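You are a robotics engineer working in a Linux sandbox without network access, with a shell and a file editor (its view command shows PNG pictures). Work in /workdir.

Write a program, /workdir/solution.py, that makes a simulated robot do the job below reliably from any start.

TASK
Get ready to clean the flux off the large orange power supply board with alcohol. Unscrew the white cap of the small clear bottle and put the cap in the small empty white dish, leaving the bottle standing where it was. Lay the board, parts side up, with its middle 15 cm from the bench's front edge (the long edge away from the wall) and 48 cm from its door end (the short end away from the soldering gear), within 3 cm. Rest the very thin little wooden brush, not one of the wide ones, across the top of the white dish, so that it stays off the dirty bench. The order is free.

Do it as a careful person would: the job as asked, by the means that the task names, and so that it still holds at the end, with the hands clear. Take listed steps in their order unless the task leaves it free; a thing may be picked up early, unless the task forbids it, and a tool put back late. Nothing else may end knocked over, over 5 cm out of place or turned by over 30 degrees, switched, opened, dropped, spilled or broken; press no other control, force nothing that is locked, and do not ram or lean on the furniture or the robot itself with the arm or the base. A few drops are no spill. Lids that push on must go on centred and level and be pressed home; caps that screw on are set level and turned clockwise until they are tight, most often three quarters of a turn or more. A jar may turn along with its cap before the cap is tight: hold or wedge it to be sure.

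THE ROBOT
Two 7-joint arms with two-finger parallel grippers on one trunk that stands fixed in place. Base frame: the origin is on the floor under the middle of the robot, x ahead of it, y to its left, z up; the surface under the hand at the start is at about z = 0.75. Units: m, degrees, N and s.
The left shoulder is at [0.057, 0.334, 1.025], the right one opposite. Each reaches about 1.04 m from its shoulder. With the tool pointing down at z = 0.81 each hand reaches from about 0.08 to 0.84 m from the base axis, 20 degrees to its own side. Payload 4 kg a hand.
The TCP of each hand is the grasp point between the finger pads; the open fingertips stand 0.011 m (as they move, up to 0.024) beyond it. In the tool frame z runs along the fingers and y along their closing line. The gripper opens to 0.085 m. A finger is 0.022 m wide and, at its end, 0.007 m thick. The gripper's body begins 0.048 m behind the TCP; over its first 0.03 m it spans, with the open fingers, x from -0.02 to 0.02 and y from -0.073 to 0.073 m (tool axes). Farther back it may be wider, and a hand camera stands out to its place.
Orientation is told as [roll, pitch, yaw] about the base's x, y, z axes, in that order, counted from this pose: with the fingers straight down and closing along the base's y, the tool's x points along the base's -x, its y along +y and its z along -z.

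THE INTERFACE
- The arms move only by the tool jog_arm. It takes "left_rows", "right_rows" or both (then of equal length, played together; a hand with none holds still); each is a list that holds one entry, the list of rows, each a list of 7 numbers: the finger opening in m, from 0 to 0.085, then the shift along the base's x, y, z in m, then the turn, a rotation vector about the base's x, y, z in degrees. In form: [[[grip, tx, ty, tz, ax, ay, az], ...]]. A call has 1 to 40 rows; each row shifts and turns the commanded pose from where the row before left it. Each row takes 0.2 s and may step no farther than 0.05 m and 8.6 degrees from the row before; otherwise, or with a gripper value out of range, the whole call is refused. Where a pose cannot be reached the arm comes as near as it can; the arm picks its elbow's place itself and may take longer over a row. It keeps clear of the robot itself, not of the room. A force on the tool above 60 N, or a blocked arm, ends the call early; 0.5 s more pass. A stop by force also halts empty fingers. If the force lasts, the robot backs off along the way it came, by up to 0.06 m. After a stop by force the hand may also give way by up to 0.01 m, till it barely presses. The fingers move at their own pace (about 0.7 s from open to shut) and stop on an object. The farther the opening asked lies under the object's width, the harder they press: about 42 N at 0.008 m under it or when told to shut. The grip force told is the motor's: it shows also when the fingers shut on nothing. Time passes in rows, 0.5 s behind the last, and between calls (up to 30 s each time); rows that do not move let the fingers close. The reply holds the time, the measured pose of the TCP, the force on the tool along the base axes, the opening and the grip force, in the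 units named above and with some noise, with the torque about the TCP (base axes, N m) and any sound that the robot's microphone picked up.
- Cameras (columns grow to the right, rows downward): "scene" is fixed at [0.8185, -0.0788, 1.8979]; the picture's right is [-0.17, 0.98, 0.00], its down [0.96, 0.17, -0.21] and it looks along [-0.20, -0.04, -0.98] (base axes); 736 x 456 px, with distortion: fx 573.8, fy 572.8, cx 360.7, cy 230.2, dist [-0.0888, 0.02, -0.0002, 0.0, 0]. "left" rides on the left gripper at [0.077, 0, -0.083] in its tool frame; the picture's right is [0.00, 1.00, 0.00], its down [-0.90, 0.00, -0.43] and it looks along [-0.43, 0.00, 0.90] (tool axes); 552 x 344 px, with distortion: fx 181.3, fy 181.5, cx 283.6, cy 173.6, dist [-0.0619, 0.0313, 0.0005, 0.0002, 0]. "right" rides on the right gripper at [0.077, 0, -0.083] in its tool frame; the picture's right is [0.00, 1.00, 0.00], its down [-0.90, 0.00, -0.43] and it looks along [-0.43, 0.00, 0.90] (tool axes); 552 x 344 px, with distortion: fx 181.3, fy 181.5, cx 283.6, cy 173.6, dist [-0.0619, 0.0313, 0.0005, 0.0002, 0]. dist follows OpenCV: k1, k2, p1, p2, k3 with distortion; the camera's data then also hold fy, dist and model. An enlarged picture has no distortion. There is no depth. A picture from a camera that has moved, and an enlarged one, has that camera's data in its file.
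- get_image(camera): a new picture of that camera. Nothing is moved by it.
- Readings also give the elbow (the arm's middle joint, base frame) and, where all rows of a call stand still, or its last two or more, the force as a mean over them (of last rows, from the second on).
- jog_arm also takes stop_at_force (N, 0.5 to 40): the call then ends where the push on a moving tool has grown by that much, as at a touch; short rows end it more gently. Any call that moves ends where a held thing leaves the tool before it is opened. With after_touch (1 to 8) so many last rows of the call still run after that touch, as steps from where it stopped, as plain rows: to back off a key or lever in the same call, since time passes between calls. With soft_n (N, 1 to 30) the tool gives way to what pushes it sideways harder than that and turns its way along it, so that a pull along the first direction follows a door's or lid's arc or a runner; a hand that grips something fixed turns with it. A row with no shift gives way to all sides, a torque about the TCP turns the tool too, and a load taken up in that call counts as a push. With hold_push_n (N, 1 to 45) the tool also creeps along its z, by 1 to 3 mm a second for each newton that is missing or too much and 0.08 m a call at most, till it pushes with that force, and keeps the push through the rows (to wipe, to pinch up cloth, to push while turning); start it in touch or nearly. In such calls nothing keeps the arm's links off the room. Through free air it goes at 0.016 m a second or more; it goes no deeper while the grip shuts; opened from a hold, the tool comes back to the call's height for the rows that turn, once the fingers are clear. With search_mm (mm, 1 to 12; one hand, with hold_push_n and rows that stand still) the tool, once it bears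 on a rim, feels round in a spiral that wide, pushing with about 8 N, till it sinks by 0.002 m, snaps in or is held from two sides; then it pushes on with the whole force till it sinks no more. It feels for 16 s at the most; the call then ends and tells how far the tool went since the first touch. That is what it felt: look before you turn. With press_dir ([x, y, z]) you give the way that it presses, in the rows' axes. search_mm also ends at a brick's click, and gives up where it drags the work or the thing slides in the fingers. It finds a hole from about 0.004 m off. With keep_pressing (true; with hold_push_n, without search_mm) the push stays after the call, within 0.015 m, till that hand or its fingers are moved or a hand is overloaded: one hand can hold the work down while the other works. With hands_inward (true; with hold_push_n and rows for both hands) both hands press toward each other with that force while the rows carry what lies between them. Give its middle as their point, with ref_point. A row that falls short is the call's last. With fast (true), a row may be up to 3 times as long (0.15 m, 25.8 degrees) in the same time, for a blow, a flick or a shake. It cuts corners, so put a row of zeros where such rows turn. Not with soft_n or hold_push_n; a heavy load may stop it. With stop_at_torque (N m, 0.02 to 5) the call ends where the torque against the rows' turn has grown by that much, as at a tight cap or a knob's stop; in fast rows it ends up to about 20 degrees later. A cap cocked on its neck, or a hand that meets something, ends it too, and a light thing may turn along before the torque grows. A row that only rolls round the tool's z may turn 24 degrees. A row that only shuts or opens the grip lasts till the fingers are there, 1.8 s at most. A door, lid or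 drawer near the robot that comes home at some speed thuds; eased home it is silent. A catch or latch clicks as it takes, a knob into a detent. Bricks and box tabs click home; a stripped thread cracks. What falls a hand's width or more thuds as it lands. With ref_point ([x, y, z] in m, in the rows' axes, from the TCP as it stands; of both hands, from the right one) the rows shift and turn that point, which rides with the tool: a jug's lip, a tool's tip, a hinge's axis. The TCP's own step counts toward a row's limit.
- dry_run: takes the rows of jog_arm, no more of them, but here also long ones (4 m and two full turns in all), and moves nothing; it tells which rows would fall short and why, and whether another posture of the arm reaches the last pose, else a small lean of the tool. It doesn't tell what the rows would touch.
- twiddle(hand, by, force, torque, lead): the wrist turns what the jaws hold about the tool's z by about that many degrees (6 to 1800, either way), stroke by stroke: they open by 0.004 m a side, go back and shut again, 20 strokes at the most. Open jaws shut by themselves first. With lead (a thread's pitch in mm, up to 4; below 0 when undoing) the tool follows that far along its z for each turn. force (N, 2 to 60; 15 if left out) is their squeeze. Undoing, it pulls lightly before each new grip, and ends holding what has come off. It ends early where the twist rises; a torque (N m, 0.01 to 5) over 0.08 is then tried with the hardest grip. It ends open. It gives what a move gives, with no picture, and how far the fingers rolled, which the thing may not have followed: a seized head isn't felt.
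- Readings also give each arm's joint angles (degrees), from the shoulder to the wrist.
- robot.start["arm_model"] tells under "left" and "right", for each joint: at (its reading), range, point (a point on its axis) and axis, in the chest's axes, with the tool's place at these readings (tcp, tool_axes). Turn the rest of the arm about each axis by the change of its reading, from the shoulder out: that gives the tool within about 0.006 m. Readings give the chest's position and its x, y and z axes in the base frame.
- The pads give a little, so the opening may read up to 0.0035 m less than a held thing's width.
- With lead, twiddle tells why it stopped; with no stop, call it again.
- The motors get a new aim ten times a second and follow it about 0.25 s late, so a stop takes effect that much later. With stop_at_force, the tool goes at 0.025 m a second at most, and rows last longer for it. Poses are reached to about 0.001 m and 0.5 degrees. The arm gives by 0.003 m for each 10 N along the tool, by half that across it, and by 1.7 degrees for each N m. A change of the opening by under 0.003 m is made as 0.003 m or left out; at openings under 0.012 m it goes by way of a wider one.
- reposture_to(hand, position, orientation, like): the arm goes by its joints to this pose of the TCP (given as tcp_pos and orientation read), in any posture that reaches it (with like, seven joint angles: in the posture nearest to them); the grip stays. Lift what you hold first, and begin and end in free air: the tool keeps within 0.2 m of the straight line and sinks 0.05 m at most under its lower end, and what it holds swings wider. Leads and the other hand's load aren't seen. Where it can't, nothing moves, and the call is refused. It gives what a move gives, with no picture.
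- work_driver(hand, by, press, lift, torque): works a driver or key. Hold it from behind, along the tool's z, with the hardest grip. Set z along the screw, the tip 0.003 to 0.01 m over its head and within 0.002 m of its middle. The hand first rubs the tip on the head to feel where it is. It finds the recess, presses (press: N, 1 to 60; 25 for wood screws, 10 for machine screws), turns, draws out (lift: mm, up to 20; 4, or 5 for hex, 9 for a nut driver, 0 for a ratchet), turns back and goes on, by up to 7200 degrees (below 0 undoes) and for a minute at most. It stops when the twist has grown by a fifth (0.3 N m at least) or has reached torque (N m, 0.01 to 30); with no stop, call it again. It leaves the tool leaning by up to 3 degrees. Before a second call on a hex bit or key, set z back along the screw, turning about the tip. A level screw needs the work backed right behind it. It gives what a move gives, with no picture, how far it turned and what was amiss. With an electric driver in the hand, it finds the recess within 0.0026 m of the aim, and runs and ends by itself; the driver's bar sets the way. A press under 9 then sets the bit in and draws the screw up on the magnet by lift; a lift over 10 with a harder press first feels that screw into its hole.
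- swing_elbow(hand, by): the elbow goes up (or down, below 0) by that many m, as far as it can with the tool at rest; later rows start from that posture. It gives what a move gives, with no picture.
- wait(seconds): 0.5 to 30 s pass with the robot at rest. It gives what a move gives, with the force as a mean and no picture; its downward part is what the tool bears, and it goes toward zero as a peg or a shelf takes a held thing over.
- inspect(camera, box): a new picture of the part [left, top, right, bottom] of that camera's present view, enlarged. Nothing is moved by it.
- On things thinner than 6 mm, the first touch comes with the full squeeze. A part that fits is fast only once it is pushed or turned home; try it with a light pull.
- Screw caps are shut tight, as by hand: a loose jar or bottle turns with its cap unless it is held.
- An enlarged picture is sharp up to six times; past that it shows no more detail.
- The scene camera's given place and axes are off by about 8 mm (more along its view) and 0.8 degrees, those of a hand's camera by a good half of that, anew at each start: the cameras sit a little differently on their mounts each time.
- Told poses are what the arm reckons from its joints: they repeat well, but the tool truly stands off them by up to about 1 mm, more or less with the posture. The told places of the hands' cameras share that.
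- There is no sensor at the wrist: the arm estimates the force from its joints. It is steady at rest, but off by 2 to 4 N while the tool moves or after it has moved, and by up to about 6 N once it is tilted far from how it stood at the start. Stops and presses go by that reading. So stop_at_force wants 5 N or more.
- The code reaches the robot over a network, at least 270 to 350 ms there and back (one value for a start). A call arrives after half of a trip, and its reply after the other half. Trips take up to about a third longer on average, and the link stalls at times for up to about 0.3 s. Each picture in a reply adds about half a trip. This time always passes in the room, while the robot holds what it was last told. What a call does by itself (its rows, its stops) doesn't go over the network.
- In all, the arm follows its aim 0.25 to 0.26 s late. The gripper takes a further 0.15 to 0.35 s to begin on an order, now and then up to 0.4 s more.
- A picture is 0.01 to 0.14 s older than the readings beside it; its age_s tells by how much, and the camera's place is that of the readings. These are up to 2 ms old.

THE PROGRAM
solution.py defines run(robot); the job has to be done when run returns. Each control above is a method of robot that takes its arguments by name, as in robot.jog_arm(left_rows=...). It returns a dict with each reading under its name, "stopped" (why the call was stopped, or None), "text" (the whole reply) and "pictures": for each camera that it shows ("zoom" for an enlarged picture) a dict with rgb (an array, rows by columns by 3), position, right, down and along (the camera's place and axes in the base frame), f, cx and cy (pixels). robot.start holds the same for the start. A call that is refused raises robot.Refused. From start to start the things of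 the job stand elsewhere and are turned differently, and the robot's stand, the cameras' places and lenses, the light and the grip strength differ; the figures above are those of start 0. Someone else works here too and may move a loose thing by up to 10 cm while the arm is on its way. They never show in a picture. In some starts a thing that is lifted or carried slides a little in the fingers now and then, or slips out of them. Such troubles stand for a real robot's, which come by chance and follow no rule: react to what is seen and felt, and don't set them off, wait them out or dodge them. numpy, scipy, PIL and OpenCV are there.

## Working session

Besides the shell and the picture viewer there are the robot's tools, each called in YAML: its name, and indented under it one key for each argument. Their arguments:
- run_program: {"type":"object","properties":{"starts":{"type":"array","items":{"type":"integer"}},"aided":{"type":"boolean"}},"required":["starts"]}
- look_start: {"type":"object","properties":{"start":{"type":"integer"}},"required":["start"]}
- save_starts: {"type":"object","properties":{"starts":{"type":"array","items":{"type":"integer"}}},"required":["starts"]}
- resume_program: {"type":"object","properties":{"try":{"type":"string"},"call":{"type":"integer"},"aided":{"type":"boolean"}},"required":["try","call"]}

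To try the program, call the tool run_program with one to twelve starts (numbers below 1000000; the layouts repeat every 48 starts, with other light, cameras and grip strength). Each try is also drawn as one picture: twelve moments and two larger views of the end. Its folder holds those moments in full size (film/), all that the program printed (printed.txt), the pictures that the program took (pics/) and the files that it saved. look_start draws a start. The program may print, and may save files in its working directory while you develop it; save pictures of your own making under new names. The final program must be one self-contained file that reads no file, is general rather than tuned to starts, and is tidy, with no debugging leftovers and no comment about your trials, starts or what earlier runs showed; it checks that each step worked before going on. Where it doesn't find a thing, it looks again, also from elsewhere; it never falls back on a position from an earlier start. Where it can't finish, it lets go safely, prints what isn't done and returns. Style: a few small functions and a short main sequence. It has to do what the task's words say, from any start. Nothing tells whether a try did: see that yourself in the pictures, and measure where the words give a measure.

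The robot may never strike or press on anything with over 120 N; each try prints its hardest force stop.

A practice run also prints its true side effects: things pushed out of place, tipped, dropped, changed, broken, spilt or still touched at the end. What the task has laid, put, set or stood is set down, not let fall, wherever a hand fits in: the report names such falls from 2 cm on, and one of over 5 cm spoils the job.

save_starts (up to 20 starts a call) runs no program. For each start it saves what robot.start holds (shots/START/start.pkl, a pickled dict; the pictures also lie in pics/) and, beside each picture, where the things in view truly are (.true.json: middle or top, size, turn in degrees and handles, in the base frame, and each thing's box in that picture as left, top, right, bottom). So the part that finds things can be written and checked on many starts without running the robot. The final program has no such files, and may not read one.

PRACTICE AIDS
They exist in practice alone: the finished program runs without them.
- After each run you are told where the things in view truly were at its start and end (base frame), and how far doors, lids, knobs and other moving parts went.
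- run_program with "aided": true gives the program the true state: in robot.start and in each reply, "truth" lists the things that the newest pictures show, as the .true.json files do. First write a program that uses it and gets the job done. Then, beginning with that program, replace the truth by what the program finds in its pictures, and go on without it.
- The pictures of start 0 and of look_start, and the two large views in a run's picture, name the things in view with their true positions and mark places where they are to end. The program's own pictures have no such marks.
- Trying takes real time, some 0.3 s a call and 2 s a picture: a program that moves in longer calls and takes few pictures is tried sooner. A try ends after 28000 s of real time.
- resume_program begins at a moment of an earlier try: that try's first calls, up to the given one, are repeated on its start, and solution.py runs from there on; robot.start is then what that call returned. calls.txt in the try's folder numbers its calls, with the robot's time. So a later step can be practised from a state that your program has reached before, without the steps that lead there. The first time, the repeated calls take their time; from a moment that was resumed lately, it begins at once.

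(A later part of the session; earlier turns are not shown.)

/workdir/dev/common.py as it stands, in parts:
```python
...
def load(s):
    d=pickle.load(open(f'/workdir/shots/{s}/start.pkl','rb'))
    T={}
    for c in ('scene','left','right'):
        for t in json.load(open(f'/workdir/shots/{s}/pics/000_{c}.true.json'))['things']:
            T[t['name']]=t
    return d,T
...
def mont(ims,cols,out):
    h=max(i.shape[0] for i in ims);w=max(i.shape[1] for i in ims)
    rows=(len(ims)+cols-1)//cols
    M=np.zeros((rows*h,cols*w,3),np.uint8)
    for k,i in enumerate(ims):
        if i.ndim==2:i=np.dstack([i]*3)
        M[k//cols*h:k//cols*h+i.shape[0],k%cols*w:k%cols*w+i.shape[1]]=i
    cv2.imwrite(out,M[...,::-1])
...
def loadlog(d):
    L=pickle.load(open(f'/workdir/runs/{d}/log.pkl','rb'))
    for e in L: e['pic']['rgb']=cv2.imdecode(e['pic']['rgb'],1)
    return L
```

```bash
cd /workdir && ls && ls dev runs && cat dev/vis.py && cat dev/lib1.py
```

```text
dev
pics
runs
shots
solution.py
start0
dev:
base.py
c1.py
c2.py
c3.py
common.py
e1.py
e2.py
e3.py
e4.py
lib1.py
m0.png
m1.png
mont.py
mounts.pkl
o1.py
summ.py
vis.py

runs:
003_start0
004_start1
005_start0
005_start1
006_start0
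006_start10
006_start17
006_start2
006_start20
006_start25
006_start28
006_start29
006_start3
006_start30
006_start4
006_start6
import cv2
import numpy as np
from scipy.optimize import least_squares
from scipy.spatial.transform import Rotation as Rot
BENCH=0.75

class View:
    """A picture with its camera; mount is the error of the camera's mount (shift, turn)."""

    def __init__(self, picture, mount=np.zeros(6)):
        told = np.column_stack([picture[k] for k in ("right", "down", "along")])
        self.rgb = picture["rgb"]
        self.axes = told @ Rot.from_rotvec(mount[3:]).as_matrix()
        self.place = picture["position"] + told @ mount[:3]
        self.focus = np.array([picture["f"], picture.get("fy", picture["f"])])
        self.middle = np.array([picture["cx"], picture["cy"]])
        self.dist = np.array(picture.get("dist", np.zeros(5)), float)

    def pixels(self, points):
        seen = (np.asarray(points) - self.place) @ self.axes
        x, y = np.moveaxis(seen[..., :2] / np.maximum(seen[..., 2:], 1e-3), -1, 0)
        k1, k2, p1, p2, k3 = self.dist
        r = x * x + y * y
        bend = 1 + r * (k1 + r * (k2 + r * k3)) + 2 * p1 * y + 2 * p2 * x
        return np.stack([x * bend + p2 * r, y * bend + p1 * r], -1) * self.focus + self.middle

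    def points(self, pixels, z):
        flat = ((np.asarray(pixels, float) - self.middle) / self.focus).reshape(-1, 1, 2)
        flat = cv2.undistortPoints(flat, np.eye(3), self.dist)[:, 0]
        rays = np.c_[flat, np.ones(len(flat))] @ self.axes.T
        return self.place + rays * (z - self.place[2]) / rays[:, 2:]

    def from_above(self, corner, size, z, cell):
        x, y = np.meshgrid(*(c + np.arange(0, s, cell) for c, s in zip(corner, size)), indexing="ij")
        grid = self.pixels(np.stack([x, y, np.full_like(x, z)], -1)).clip(-1e4, 1e4).astype(np.float32)
        inside = ((grid >= 1) & (grid <= np.array(self.rgb.shape[1::-1]) - 2)).all(-1)
        return cv2.remap(self.rgb.astype(np.float32), grid, None, cv2.INTER_LINEAR,borderMode=cv2.BORDER_REPLICATE), inside

def blur(image, sigma):
    return cv2.GaussianBlur(image, (0, 0), sigma)

def bench_matches(a, b, centre, cell=0.001, patch=25, reach=50, thr=0.7):
    corner = np.asarray(centre) - 0.25
    maps = []
    for view in (a, b):
        rgb, inside = view.from_above(corner, (0.5, 0.5), BENCH, cell)
        grey = np.log(rgb.mean(-1) + 10)
        maps.append(np.tanh(8 * (blur(grey, 1.5) - blur(grey, 8))) * inside)
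    pairs = []
    for i in range(reach, 500 - reach, patch):
        for j in range(reach, 500 - reach, patch):
            part = maps[0][i - patch:i + patch, j - patch:j + patch]
            if part.all():
                fit = cv2.matchTemplate(maps[1][i - reach:i + reach, j - reach:j + reach], part, cv2.TM_CCOEFF_NORMED)
                if fit.max() > thr:
                    shift = np.array(np.unravel_index(fit.argmax(), fit.shape)) - reach + patch
                    pairs.append([view.pixels([*(corner + cell * at), BENCH])
                                  for view, at in ((a, np.array([i, j])), (b, shift + [i, j]))])
    return np.reshape(pairs, (-1, 2, 2))

def mount_error(pictures, centre, **k):
    links = [(a, b, bench_matches(View(a), View(b), centre, **k)) for n, a in enumerate(pictures) for b in pictures[:n]]

    def gaps(mount):
        apart = [View(a, mount).points(m[:, 0], BENCH) - View(b, mount).points(m[:, 1], BENCH)
                 for a, b, m in links if len(m)]
        return np.concatenate([d[:, :2].ravel() for d in apart] + [0.1 * mount])

    mount = np.zeros(6)
    for scale in (0.005, 0.001):
        mount = least_squares(gaps, mount, loss="cauchy", f_scale=scale, x_scale=0.005).x
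    return mount, [len(l[2]) for l in links], np.median(np.abs(gaps(mount)))

from collections import namedtuple
Shape = namedtuple("Shape", "z symmetry cell least parts")
Found = namedtuple("Found", "xy yaw score")

def unit(degrees):
    return np.stack([np.cos(np.radians(degrees)), np.sin(np.radians(degrees))], -1)

def turned(points, degrees):
    return np.asarray(points) @ [unit(degrees), unit(degrees + 90)]

def rounded(length, width, radius=0.0):
    around = unit(np.arange(2.5, 360, 5))
    return radius * around + np.sign(around) * (np.array([length, width]) / 2 - radius)

def rod(*sections):
    return np.vstack([sections, np.multiply(sections[::-1], [1, -1])])

HANDLE = rod((-0.0515, 0.0013), (-0.03, 0.0022), (-0.008, 0.0027), (0.01, 0.0025))
FERRULE = rod((0.01, 0.0021), (0.038, 0.0016))
SHAPES = {
    "cap": Shape(0.813, 1, 0.001, 0.5, [("white", rounded(0.018, 0.018, 0.009))]),
    "dish": Shape(0.770, 90, 0.0015, 0.5, [("white", rounded(0.06, 0.06, 0.013))]),
    "brush": Shape(0.7527, 360, 0.001, 0.5, [("tan", HANDLE), ("white", FERRULE)]),
    "board": Shape(0.753, 180, 0.002, 0.3, [("tan", rounded(0.133, 0.074))]),
    "transformer": Shape(0.771, 180, 0.001, 0.5, [("green", rounded(0.02, 0.013, 0.002))]),
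}

def tints(rgb):
    r, g, b = np.moveaxis(rgb, -1, 0)
    total = r + g + b + 40
    return {"white": np.log(total / np.percentile(total, 25)),
            "tan": ((r + g) / 2 - b - np.maximum(g - r, 0)*2) / total / 0.13,
            "green": (g - np.maximum(r, b)) / total / 0.25}

def slopes(image):
    return np.dstack(np.gradient(image)).astype(np.float32)

def best_fit(view, shape, centre, reach, cell, yaws, allowed=None):
    n = int(max(np.hypot(*outline.T).max() for _, outline in shape.parts) / cell) + 4
    corner = np.asarray(centre) - reach
    rgb, inside = view.from_above(corner - n * cell, np.zeros(2)+2 * (reach + n * cell), shape.z, cell)
    layers = tints(blur(rgb, 1))
    edges = {tint: slopes(layers[tint]) for tint, _ in shape.parts}
    edges = {tint: e * inside[..., None] / (np.linalg.norm(e, axis=-1, keepdims=True) + 0.03) for tint, e in edges.items()}
    colour = layers[shape.parts[0][0]].clip(0, 1).astype(np.float32)
    best = Found(centre, 0, -1)
    full=None
    for yaw in yaws:
        agreement, length, fills = 0, 0, []
        for tint, outline in shape.parts:
            corners = np.int32(16 * (turned(outline, yaw)[:, ::-1] / cell * 4 + 4 * n + 1.5))
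            mask = cv2.fillPoly(np.zeros((8 * n + 4,) * 2, np.float32), [corners], 1, shift=4)
            mask = cv2.resize(mask, None, fx=0.25, fy=0.25, interpolation=cv2.INTER_AREA)
            agreement += cv2.matchTemplate(edges[tint], slopes(mask), cv2.TM_CCORR)
            length += np.linalg.norm(slopes(mask), axis=-1).sum()
            fills.append(mask / mask.sum())
        score = agreement / length * np.sqrt(cv2.matchTemplate(colour, fills[0], cv2.TM_CCORR).clip(0))
        full=score if full is None else np.maximum(full,score)
        at = np.unravel_index(score.argmax(), score.shape)
        if score[at] > best.score:
            best = Found(corner + cell * np.array(at), yaw, float(score[at]))
    best_fit.full=(corner,cell,full)
    return best

def find(view, shape, centre, reach):
    rough = best_fit(view, shape, centre, reach, shape.cell, range(0, shape.symmetry, 5))
    find.full=best_fit.full
    fine = best_fit(view, shape, rough.xy, 0.004, shape.cell / 3, rough.yaw + np.arange(-3, 3.1, 0.5))
    return fine._replace(score=rough.score)
import numpy as np, cv2, pickle
from scipy.spatial.transform import Rotation as Rot
BENCH=0.75;TIP=0.024;WRIST=0.334
DOWN=np.diag([-1.,1.,-1.]);OUT=np.diag([1.,-1.,-1.])
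SIDE={'left':1,'right':-1}
def axes(pose):
    return Rot.from_euler('ZXY',[pose[3],pose[5],-pose[4]],degrees=True).as_matrix()@OUT
def project(pic,P):
    P=np.asarray(P,float)-np.asarray(pic['position'])
    z=P@np.asarray(pic['along']);x=P@np.asarray(pic['right'])/z;y=P@np.asarray(pic['down'])/z
    k1,k2,p1,p2,k3=pic['dist'] if pic.get('dist') is not None else np.zeros(5)
    r2=x*x+y*y;k=1+k1*r2+k2*r2*r2+k3*r2**3
    xd=x*k+2*p1*x*y+p2*(r2+2*x*x);yd=y*k+p1*(r2+2*y*y)+2*p2*x*y
    return np.stack([pic['f']*xd+pic['cx'],pic.get('fy',pic['f'])*yd+pic['cy']],-1)
class Rig:
    def __init__(s,robot):
        s.r=robot;s.state=robot.start;s.T={};s.log=[];s.note(robot.start)
        s.aim={h:s.pose(h) for h in SIDE};s.grip={h:.085 for h in SIDE}
        for h in SIDE:s.aim[h][3]=-SIDE[h]*180+(s.aim[h][3]%360-180)
    def note(s,rep):
        if 'left_tcp_pos' in rep: s.state=rep
        for l in rep['text'].split('\n'):
            if not l.startswith(('time','left_','right_','chest','taken')) and 'joints allow' not in l and 'times; it' not in l: print('   >>',l)
        for t in rep.get('truth') or []: s.T[t['name']]=t
        return rep
    def pose(s,h):
        R=Rot.from_euler('xyz',s.state[h+'_orientation'],degrees=True).as_matrix()@DOWN
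        a,r,l=Rot.from_matrix(R@OUT).as_euler('ZXY',degrees=True)
        return np.r_[s.state[h+'_tcp_pos']+TIP*R[:,2],a,-l,r]
    def move(s,step=0.04,opts={},**goals):
        n=int(max(max(np.linalg.norm((g-s.aim[h])[:3])/step,np.linalg.norm((g-s.aim[h])[3:])/7.5) for h,g in goals.items()))+1
        rows={}
        for h,g in goals.items():
            P=np.linspace(s.aim[h],g,n+1);R=[axes(p) for p in P];X=[p[:3]-TIP*r[:,2] for p,r in zip(P,R)]
            rows[h+'_rows']=[[[s.grip[h],*(X[i+1]-X[i]).tolist(),*Rot.from_matrix(R[i+1]@R[i].T).as_rotvec(degrees=True).tolist()] for i in range(n)]]
        rep=s.note(s.r.jog_arm(**rows,**opts))
        for h,g in goals.items():
            p=s.pose(h);p[3]=g[3]+(p[3]-g[3]+180)%360-180
            e=p-g
            s.aim[h]=p if rep['stopped'] or np.abs(e[:3]).max()>.0025 else np.array(g,float)
            print('move',h,np.round(g,4).tolist(),'err',np.round(e*[1e3,1e3,1e3,1,1,1],1).tolist(),'q',np.round(rep[h+'_joint angles']).tolist(),'F',rep[h+'_ft_force'],rep[h+'_wrist_torque'],'g',rep[h+'_grip_width'],rep[h+'_gripper_force'],'t',rep['time'])
        return rep
    def jaws(s,h,w):
        s.grip[h]=w;return s.move(**{h:s.aim[h]})
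    def keep(s,tag,cam,pic):
        p=dict(pic);p['rgb']=cv2.imencode('.png',p['rgb'])[1]
        s.log.append(dict(tag=tag,cam=cam,pic=p,T=dict(s.T),pose=s.pose(cam) if cam in SIDE else None))
    def snap(s,cam,tag):
        pic=s.note(s.r.get_image(camera=cam))['pictures'][cam];s.keep(tag,cam,pic);return pic
    def view(s,cam):
        pic=dict(s.r.start['pictures'][cam])
        if cam in SIDE:
            p=s.pose(cam);R=axes(p)
            pic.update(position=p[:3]+R@[0.077,0,-0.083-TIP],right=R[:,1],down=R@[-.902,0,-.431],along=R@[-.431,0,.902])
        return pic
    def zoom(s,cam,P,half,tag):
        pic=s.view(cam);H,W=pic['rgb'].shape[:2]
        uv=project(pic,np.array(P)+half*np.array([[1,1,0],[1,-1,0],[-1,1,0],[-1,-1,0]]))
        box=np.r_[np.clip(uv.min(0),0,[W-20,H-20]),np.clip(uv.max(0),20,[W,H])]
        return s.box(cam,box,tag)
    def box(s,cam,box,tag):
        z=s.note(s.r.inspect(camera=cam,box=[int(b) for b in box]))['pictures']['zoom'];s.keep(tag,cam,z);return z
    def save(s): pickle.dump(s.log,open('log.pkl','wb'))
def P(*a): return np.array(a,float)
def back(p,d,up=0):
    q=p.copy();q[:3]-=d*axes(p)[:,2];q[2]+=up;return q
def stretch(h,p): return np.linalg.norm(p[:3]-WRIST*axes(p)[:,2]-[.06,.33*SIDE[h],1.025])
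def calib_moves(g):
    for a in (180,90,0):
        g.move(**{h:P(.63,.19*s-.03,.89,-s*a,0,0) for h,s in SIDE.items()})
        for h in SIDE:g.snap(h,'cal')
    g.move(**{h:P(.56,.19*s-.03,.87,-s*25,45,0) for h,s in SIDE.items()})
    for h in SIDE:g.snap(h,'cal')
    g.move(**{h:P(.41,.22*s,1.06,0,35,0) for h,s in SIDE.items()})
    for h in SIDE:g.snap(h,'home')
```

```bash
cd /workdir && cat dev/common.py && cat dev/e4.py && cat dev/c3.py
```

```text
import json,pickle,os,numpy as np,cv2
def load(s):
    d=pickle.load(open(f'/workdir/shots/{s}/start.pkl','rb'))
    T={}
    for c in ('scene','left','right'):
        for t in json.load(open(f'/workdir/shots/{s}/pics/000_{c}.true.json'))['things']:
            T[t['name']]=t
    return d,T
def starts(): return sorted(int(x) for x in os.listdir('/workdir/shots'))
def project(pic,P):
    P=np.asarray(P,float)-np.asarray(pic['position'])
    z=P@np.asarray(pic['along']);x=P@np.asarray(pic['right'])/z;y=P@np.asarray(pic['down'])/z
    k1,k2,p1,p2,k3=pic.get('dist',np.zeros(5)) if pic.get('dist') is not None else np.zeros(5)
    r2=x*x+y*y;k=1+k1*r2+k2*r2*r2+k3*r2**3
    xd=x*k+2*p1*x*y+p2*(r2+2*x*x);yd=y*k+p1*(r2+2*y*y)+2*p2*x*y
    uv=np.stack([pic['f']*xd+pic['cx'],pic.get('fy',pic['f'])*yd+pic['cy']],-1)
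    uv[z<0.01]=-1e4
    return uv
def ortho(pic,x0,x1,y0,y1,z,res):
    xs=np.arange(x0,x1,res);ys=np.arange(y0,y1,res)
    X,Y=np.meshgrid(xs,ys,indexing='ij')
    uv=project(pic,np.stack([X,Y,np.full_like(X,z)],-1)).astype(np.float32)
    return cv2.remap(pic['rgb'],uv[...,0],uv[...,1],cv2.INTER_CUBIC)
def mont(ims,cols,out):
    h=max(i.shape[0] for i in ims);w=max(i.shape[1] for i in ims)
    rows=(len(ims)+cols-1)//cols
    M=np.zeros((rows*h,cols*w,3),np.uint8)
    for k,i in enumerate(ims):
        if i.ndim==2:i=np.dstack([i]*3)
        M[k//cols*h:k//cols*h+i.shape[0],k%cols*w:k%cols*w+i.shape[1]]=i
    cv2.imwrite(out,M[...,::-1])
def loadpic(png):
    p=json.load(open(png[:-4]+'.json'));p['rgb']=cv2.imread(png)[...,::-1].copy()
    for k in ('position','right','down','along','dist'):
        if k in p:p[k]=np.array(p[k],float)
    return p
def loadlog(d):
    L=pickle.load(open(f'/workdir/runs/{d}/log.pkl','rb'))
    for e in L: e['pic']['rgb']=cv2.imdecode(e['pic']['rgb'],1)
    return L
def run(robot):
    g=Rig(robot);T=g.T
    calib_moves(g)
    for h in SIDE:
        for x,y in ((.6,-.15),(.6,.2),(.88,-.12),(.88,.2)):
            g.zoom(h,[x,y,.76],.2,'tile')
    g.zoom('scene',[.75,.05,.76],.35,'tile')
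    for h,names in (('left',('lid','cleaning dish','fine flux brush')),('right',('lid','power supply board','cleaning dish'))):
        for n in names:
            c=np.array(T[n]['centre']);head=np.degrees(np.arctan2(c[1]-.33*SIDE[h],c[0]-.06))
            for lean in range(5,75,5):
                p=back(P(c[0],c[1],.81,head,lean,0),.05,0)
                if stretch(h,p)<.72:break
            if (h,n)==('right','lid'):p=P(c[0]-.02,c[1]-.04,.81,60,70,0)
            g.move(**{h:p})
            g.zoom(h,c,.09 if 'b' in n else .05,n)
            if (h,n)==('right','lid'):g.move(**{h:back(p,0,.05)})
        g.move(**{h:P(.41,.22*SIDE[h],1.06,0,35,0)})
    g.save()
from common import *
from vis import *
import time,sys
M=pickle.load(open('mounts.pkl','rb'))
N={'cap':('lid',[0,0]),'dish':('cleaning dish',[0,0]),'brush':('fine flux brush',[0,0]),'board':('power supply board',[-.01,0]),'transformer':('power supply board',[-.0136,.0113])}
res={}
for s in (0,2,3,4,6,10,17,20,28,29,30):
    L=loadlog(f'006_start{s}');k=0
    for e in L:
        if e['tag'] in('cal','home'):continue
        v=View(e['pic'],M.get((s,e['cam']),np.zeros(6)))
        for n,(tn,off) in N.items():
            if e['tag'] not in('tile',tn):continue
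            t=e['T'][tn];c=np.array(t['centre'][:2])+off;sh=SHAPES[n]
            uv=v.pixels([*c,sh.z]);H,W=v.rgb.shape[:2]
            vis=40<uv[0]<W-40 and 40<uv[1]<H-40
            mid=v.points([[W/2,H/2]],sh.z)[0,:2]
            t0=time.time()
            if e['tag']=='tile':
                if not vis or np.abs(mid-c).max()>.25:continue
                f=find(v,sh,mid,.3)
            else:f=find(v,sh,c+[.01,.02],.07)
            co,cell,full=find.full
            X,Y=np.meshgrid(co[0]+cell*np.arange(full.shape[0]),co[1]+cell*np.arange(full.shape[1]),indexing='ij')
            near=np.hypot(X-c[0],Y-c[1])<(.06 if e['cam']=='scene' else .04)
            dy=(f.yaw-t['yaw']+sh.symmetry/2)%sh.symmetry-sh.symmetry/2
            res.setdefault((n,e['cam'],e['tag']=='tile'),[]).append((s,full[near].max(),full[~near].max(),*(f.xy-c)*1e3,dy,time.time()-t0))
for k,r in sorted(res.items()):
    r=np.array(r);ok=r[:,1]>r[:,2]
    print(k,len(r),'true',np.round(np.percentile(r[:,1],[0,20,50]),2),'false',np.round(np.percentile(r[:,2],[50,100]),2),'bad',r[~ok,0],'mean',np.round(r[ok,3:6].mean(0),1),'max',np.round(np.abs(r[ok,3:6]).max(0),1),'t',round(r[:,6].mean(),1))
```

View /workdir/start0/pics/000_scene.png

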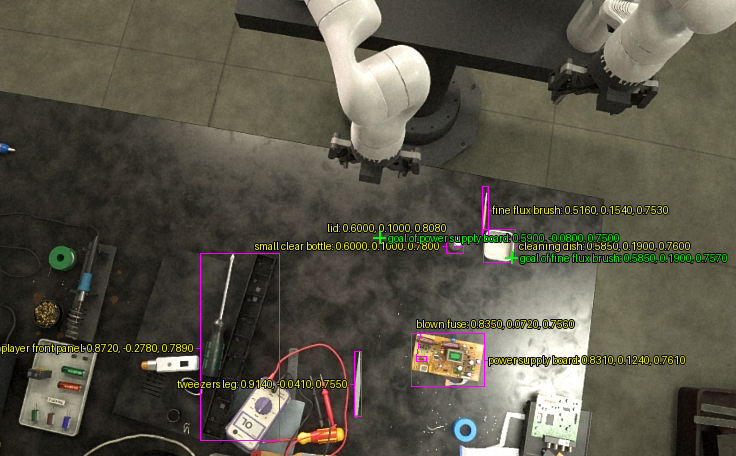

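```bash
cd /workdir/dev && python -c "
from common import *
L=loadlog('006_start3')
print([(e['tag'],e['cam'],e['pic']['rgb'].shape) for e in L])
ims=[e['pic']['rgb'] for e in L if e['cam']=='left' and e['tag']!='cal']+[e['pic']['rgb'] for e in L if e['cam']=='right' and e['tag'] not in('cal','tile')]
mont(ims,3,'m0.png')
"; cat e2.py e3.py
```

```text
[('cal', 'left', (344, 552, 3)), ('cal', 'right', (344, 552, 3)), ('cal', 'left', (344, 552, 3)), ('cal', 'right', (344, 552, 3)), ('cal', 'left', (344, 552, 3)), ('cal', 'right', (344, 552, 3)), ('cal', 'left', (344, 552, 3)), ('cal', 'right', (344, 552, 3)), ('home', 'left', (344, 552, 3)), ('home', 'right', (344, 552, 3)), ('tile', 'left', (347, 552, 3)), ('tile', 'left', (347, 552, 3)), ('tile', 'left', (347, 552, 3)), ('tile', 'left', (347, 552, 3)), ('tile', 'right', (347, 552, 3)), ('tile', 'right', (347, 552, 3)), ('tile', 'right', (347, 552, 3)), ('tile', 'right', (347, 552, 3)), ('tile', 'scene', (454, 736, 3)), ('lid', 'left', (347, 552, 3)), ('cleaning dish', 'left', (347, 552, 3)), ('fine flux brush', 'left', (347, 552, 3)), ('lid', 'right', (347, 552, 3)), ('power supply board', 'right', (347, 552, 3)), ('cleaning dish', 'right', (347, 552, 3))]
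def grip(g,h,w,n=1):
    rep=g.note(g.r.jog_arm(**{h+'_rows':[[[w,0,0,0,0,0,0]]*n]}))
    print('grip',h,w,rep[h+'_grip_width'],rep[h+'_gripper_force'],rep[h+'_ft_force'],rep['stopped'],rep['time'])
def show(g,*names):
    g.note(g.r.get_image(camera='scene'))
    for n in names: print('  TRUE',g.T[n])
def run(robot):
    g=Rig(robot);T=g.T
    b=np.array(T['small clear bottle']['centre']);b[2]=0
    for h in ('left','right'):
        p,R=g.pose(h)
        for a in (90,-90):
            print(h,a,robot.dry_run(**{h+'_rows':[[[.085,0,0,0,0,0,a]]*2]})['text'])
    p,R=g.pose('left')
    g.move('left',p,frame(0,0,-90),0.085)
    print(g.move('left',p,frame(0,0,-180),0.085)['text'])
    p,R=g.pose('right')
    g.move('right',p,frame(0,0,90),0.085)
    print(g.move('right',p,frame(0,0,180),0.085)['text'])
    R=frame(65,75,180);z=R[:,2]
    g.move('right',b+[0,0,0.85]-0.06*z,R,0.06)
    g.move('right',b+[0,0,0.772]-0.06*z,R,0.06)
    g.zoom('right',b+[0,0,.78],0.06)
    g.move('right',b+[0,0,0.772]-0.008*z,R,0.06,step=0.015)
    g.zoom('right',b+[0,0,.78],0.06)
    grip(g,'right',0.02)
    g.zoom('right',b+[0,0,.78],0.06)
    g.zoom('scene',b+[0,0,.78]-0.1*z,0.15)
    g.zoom('left',b+[0,0,.78]-0.1*z,0.15)
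    show(g,'small clear bottle','lid')
    R=frame(30,0,180)
    g.move('left',b+[0,0,0.92],R,0.04)
    g.zoom('left',b+[0,0,.81],0.08)
    print(robot.dry_run(left_rows=[g.rows('left',b+[0,0,0.827],R,0.04,0.01)])['text'])
    g.move('left',b+[0,0,0.85],R,0.04,step=0.015)
    g.zoom('left',b+[0,0,.81],0.08)
    g.zoom('right',b+[0,0,.81],0.06)
    g.move('left',b+[0,0,0.827],R,0.04,step=0.01,stop_at_force=10)
    g.zoom('left',b+[0,0,.81],0.05)
    g.zoom('right',b+[0,0,.81],0.04)
    g.zoom('scene',b+[0,0,.85],0.15)
    rep=g.note(robot.twiddle(hand='left',by=-720,force=25,torque=1.0,lead=-2));print(rep['text'])
    g.zoom('left',b+[0,0,.81],0.05)
    g.zoom('right',b+[0,0,.81],0.04)
    show(g,'small clear bottle','lid')
def run(robot):
    g=Rig(robot);T=g.T
    outward(g)
    b=np.array(T['small clear bottle']['centre']);b[2]=0
    goal=b+[-0.01,-0.18,0]
    h='right'
    R=frame(0,0,180)
    if robot.start['left_tcp_pos'][2]==1.017:
      for w in (0.0,0.02,0.04):
        g.move(h,goal+[0,0,0.785],R,w);grip(g,h,w,2)
        g.move(h,goal+[0,0,0.765],R,w,step=0.001,stop_at_force=6)
      g.move(h,goal+[0,0,0.85],R,w)
    c=np.array(T['power supply board']['centre']);c[2]=0
    t=c+[-0.0136,0.0113,0]
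    for tilt in range(0,70,2):
        R=frame(0,tilt,180);z=R[:,2]
        s,co=np.sin(np.radians(tilt)),np.cos(np.radians(tilt))
        tip=t+[0.013*s,0,0.761+0.011*s]
        p=tip-0.0235*z
        if np.linalg.norm(p-0.31*z-[0.06,-0.334,1.025])<0.722:break
    print('tilt',tilt)
    g.move(h,p-0.06*z+[0,0,.03],R,0.04)
    g.zoom(h,t+[0,0,.77],0.06)
    g.move(h,p-0.03*z+[0,0,.0],R,0.04,step=0.01)
    g.zoom(h,t+[0,0,.77],0.04)
    g.move(h,p,R,0.04,step=0.004,stop_at_force=7)
    g.zoom(h,t+[0,0,.77],0.04)
    grip(g,h,0.02)
    g.zoom(h,t+[0,0,.77],0.04)
    show(g,'power supply board',cam=h)
    p1,_=g.pose(h)
    g.move(h,p1+[-0.01,0,0.03],None,0.02,step=0.01)
    show(g,'power supply board',cam=h)
    g.zoom(h,t+[0,0,.79],0.06)
    g.move(h,p1+[-0.1,goal[1]-c[1],0.03],None,0.02,step=0.02)
    g.move(h,p1+goal-c+[0,0,0.03],None,0.02,step=0.02)
    show(g,'power supply board',cam=h)
    g.move(h,p1+goal-c+[0,0,-0.005],None,0.02,step=0.003,stop_at_force=6)
    show(g,'power supply board',cam=h)
    grip(g,h,0.04)
    p1,_=g.pose(h)
    g.move(h,p1-0.06*z+[0,0,0.02],None,0.04,step=0.01)
    show(g,'power supply board','blown fuse',cam=h)
    h='left'
    br=np.array(T['fine flux brush']['centre']);yaw=(T['fine flux brush']['yaw']+90)%180-90
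    br[2]=0
    R=frame(yaw,0,180)
    g.move(h,br+[0,0,0.86],R,0.022)
    g.zoom(h,br+[0,0,.75],0.07)
    g.move(h,br+[0,0,0.79],R,0.022,step=0.02)
    g.zoom(h,br+[0,0,.75],0.07)
    g.move(h,br+[0,0,0.775],R,0.022,step=0.003,stop_at_force=6)
    grip(g,h,0)
    g.zoom(h,br+[0,0,.75],0.07)
    show(g,'fine flux brush',cam=h)
    g.move(h,br+[0,0,0.85],R,0,step=0.015)
    show(g,'fine flux brush',cam=h)
    d=np.array(T['cleaning dish']['centre']);d[2]=0
    yaw=(T['cleaning dish']['yaw']+45)%90-45
    R=frame(yaw,0,180)
    g.move(h,d+[0,0,0.85],R,0,step=0.02)
```

View /workdir/dev/m0.png

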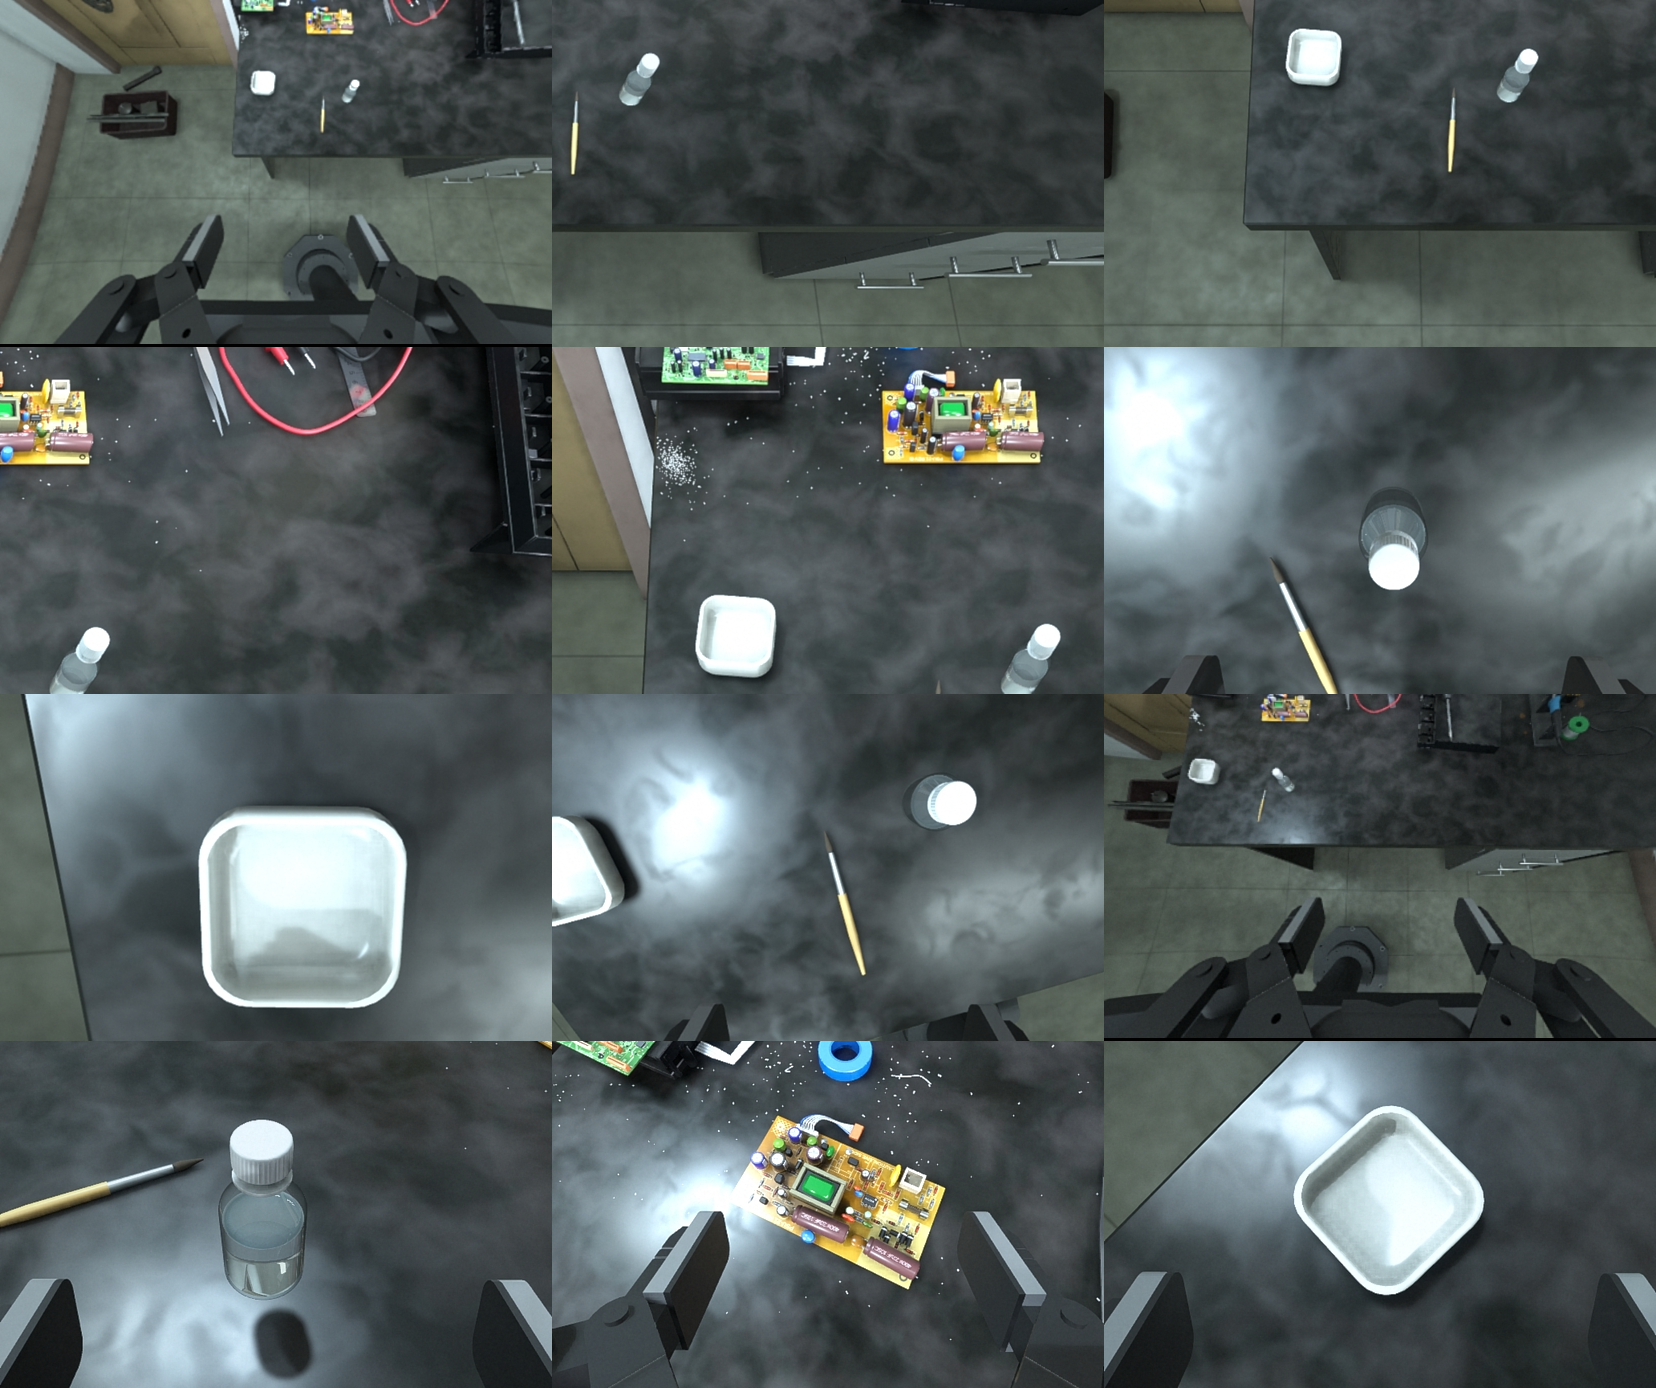

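```bash
cd /workdir && ls runs/006_start0 runs/006_start0/pics | head -40; head -5 runs/006_start0/calls.txt; grep -n -i -E "stop|touch" runs/005_start*/printed.txt | cut -c1-330 | head -14; grep -n -A22 -i "rolled" runs/004_start1/printed.txt | cut -c1-260 | head -30; python -c "
import pickle
d=pickle.load(open('shots/0/start.pkl','rb'))
m=d['arm_model']['left'];print(m.keys());print([ (j['range'],j['axis']) for j in m['joints']][:7])"; du -sh runs; df -h . | tail -1
```

```text
runs/006_start0:
calls.txt
film
film.png
log.pkl
pics
printed.txt
solution.py

runs/006_start0/pics:
000_left.json
000_left.png
000_right.json
000_right.png
000_scene.json
000_scene.png
002_left.json
002_left.png
003_right.json
003_right.png
006_left.json
006_left.png
007_right.json
007_right.png
009_left.json
009_left.png
011_right.json
011_right.png
013_left.json
013_left.png
014_right.json
014_right.png
018_left.json
018_left.png
019_right.json
019_right.png
020_zoom.json
020_zoom.png
021_zoom.json
021_zoom.png
1 2.4 s jog_arm
2 2.8 s get_image
3 3.4 s get_image
4 7.3 s jog_arm
5 7.7 s get_image
runs/005_start0/printed.txt:20:   >> stopped in row 12 (right hand): the force on the tool changed by as much as was asked; the commanded pose now lies on the row's line, as far along as the tool got
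runs/005_start0/printed.txt:21:move right [ 0.5691 -0.0684  0.7805] -> [0.5699, -0.0678, 0.7854] [-0.3, 42.1, 179.7] q [45.0, 46.4, 6.1, 116.2, -56.4, -27.0, 17.7] F [-1.1, 0.3, 1.8] [-0.22, 0.01, 0.04] g 0.0308 40.0 stopped in row 12 (right hand): the force on the tool changed by as much as was asked; the commanded pose now lie
runs/005_start1/printed.txt:3:   >> stopped in row 17 (right hand): the force on the tool changed by as much as was asked; the commanded pose now lies on the row's line, as far along as the tool got
runs/005_start1/printed.txt:4:move right [ 0.69  -0.13   0.765] -> [0.6897, -0.1294, 0.7735] [0.2, -0.1, -179.9] q [33.3, 67.8, 44.7, 52.5, -42.8, 73.1, 2.4] F [1.3, -0.1, 0.4] [0.18, 0.27, 0.13] g 0.0 34.8 stopped in row 17 (right hand): the force on the tool changed by as much as was asked; the commanded pose now lies on the r
runs/005_start1/printed.txt:7:   >> stopped in row 17 (right hand): the force on the tool changed by as much as was asked; the commanded pose now lies on the row's line, as far along as the tool got
runs/005_start1/printed.txt:8:move right [ 0.69  -0.13   0.765] -> [0.6897, -0.1301, 0.774] [-0.1, -0.1, -179.9] q [33.0, 67.6, 44.1, 52.9, -42.5, 72.7, 2.7] F [0.6, 0.3, -0.6] [0.08, 0.2, 0.04] g 0.02 0.0 stopped in row 17 (right hand): the force on the tool changed by as much as was asked; the commanded pose now lies on the ro
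runs/005_start1/printed.txt:11:   >> stopped in row 17 (right hand): the force on the tool changed by as much as was asked; the commanded pose now lies on the row's line, as far along as the tool got
runs/005_start1/printed.txt:12:move right [ 0.69  -0.13   0.765] -> [0.6898, -0.13, 0.7723] [0.3, 0.0, -179.8] q [33.1, 67.7, 43.8, 52.6, -41.9, 72.6, 2.2] F [0.4, -0.3, -1.2] [0.08, 0.19, 0.12] g 0.04 0.0 stopped in row 17 (right hand): the force on the tool changed by as much as was asked; the commanded pose now lies on the ro
runs/005_start1/printed.txt:33:   >> stopped in row 12 (right hand): the force on the tool changed by as much as was asked; the commanded pose now lies on the row's line, as far along as the tool got
runs/005_start1/printed.txt:34:move right [ 0.6682 -0.1174  0.7784] -> [0.6693, -0.117, 0.7838] [-0.1, 56.2, -180.0] q [38.6, 55.7, 11.0, 113.0, -31.9, -41.4, -1.9] F [-1.1, 1.5, 0.1] [0.06, 0.06, 0.07] g 0.0307 43.1 stopped in row 12 (right hand): the force on the tool changed by as much as was asked; the commanded pose now lie
89:fingers rolled: -290.0
90-strokes: 3
91-stopped: it has come off its thread and is still held
92-zoom left [212, 137, 350, 276] {'position': array([0.6403, 0.1011, 0.9172]), 'right': array([0.6445, 0.7645, 0.0095]), 'down': array([ 0.686 , -0.5838,  0.4343]), 'along': array([ 0.3375, -0.2733, -0.9007]), 'f': 443.8, 'cx': 282.6, 'cy': 90.5, 'age_s': 0.0
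93-zoom right [203, 105, 359, 262] {'position': array([ 0.6738, -0.0103,  0.8755]), 'right': array([ 0.9104, -0.4136,  0.001 ]), 'down': array([-0.2743, -0.6055, -0.7471]), 'along': array([ 0.3096,  0.6799, -0.6648]), 'f': 392.6, 'cx': 281.9, 'cy': 151.2, 'age
94-  TRUE {'name': 'small clear bottle', 'centre': [0.701, 0.052, 0.781], 'size': [0.029, 0.029, 0.06], 'yaw': -90.0, 'tilt': 0, 'foot_top_z': [0.75, 0.811]}
95-  TRUE {'name': 'lid', 'centre': [0.701, 0.051, 0.817], 'size': [0.018, 0.018, 0.01], 'yaw': -161.0, 'tilt': 1, 'foot_top_z': [0.812, 0.822]}
dict_keys(['at', 'range', 'point', 'axis', 'slides', 'tcp', 'tool_axes'])
264M	runs
/dev/vda        252G  1.8G   80G   3% /Traceback (most recent call last):
  File "<string>", line 4, in <module>
    m=d['arm_model']['left'];print(m.keys());print([ (j['range'],j['axis']) for j in m['joints']][:7])
                                                                                     ~^^^^^^^^^^
KeyError: 'joints'
```

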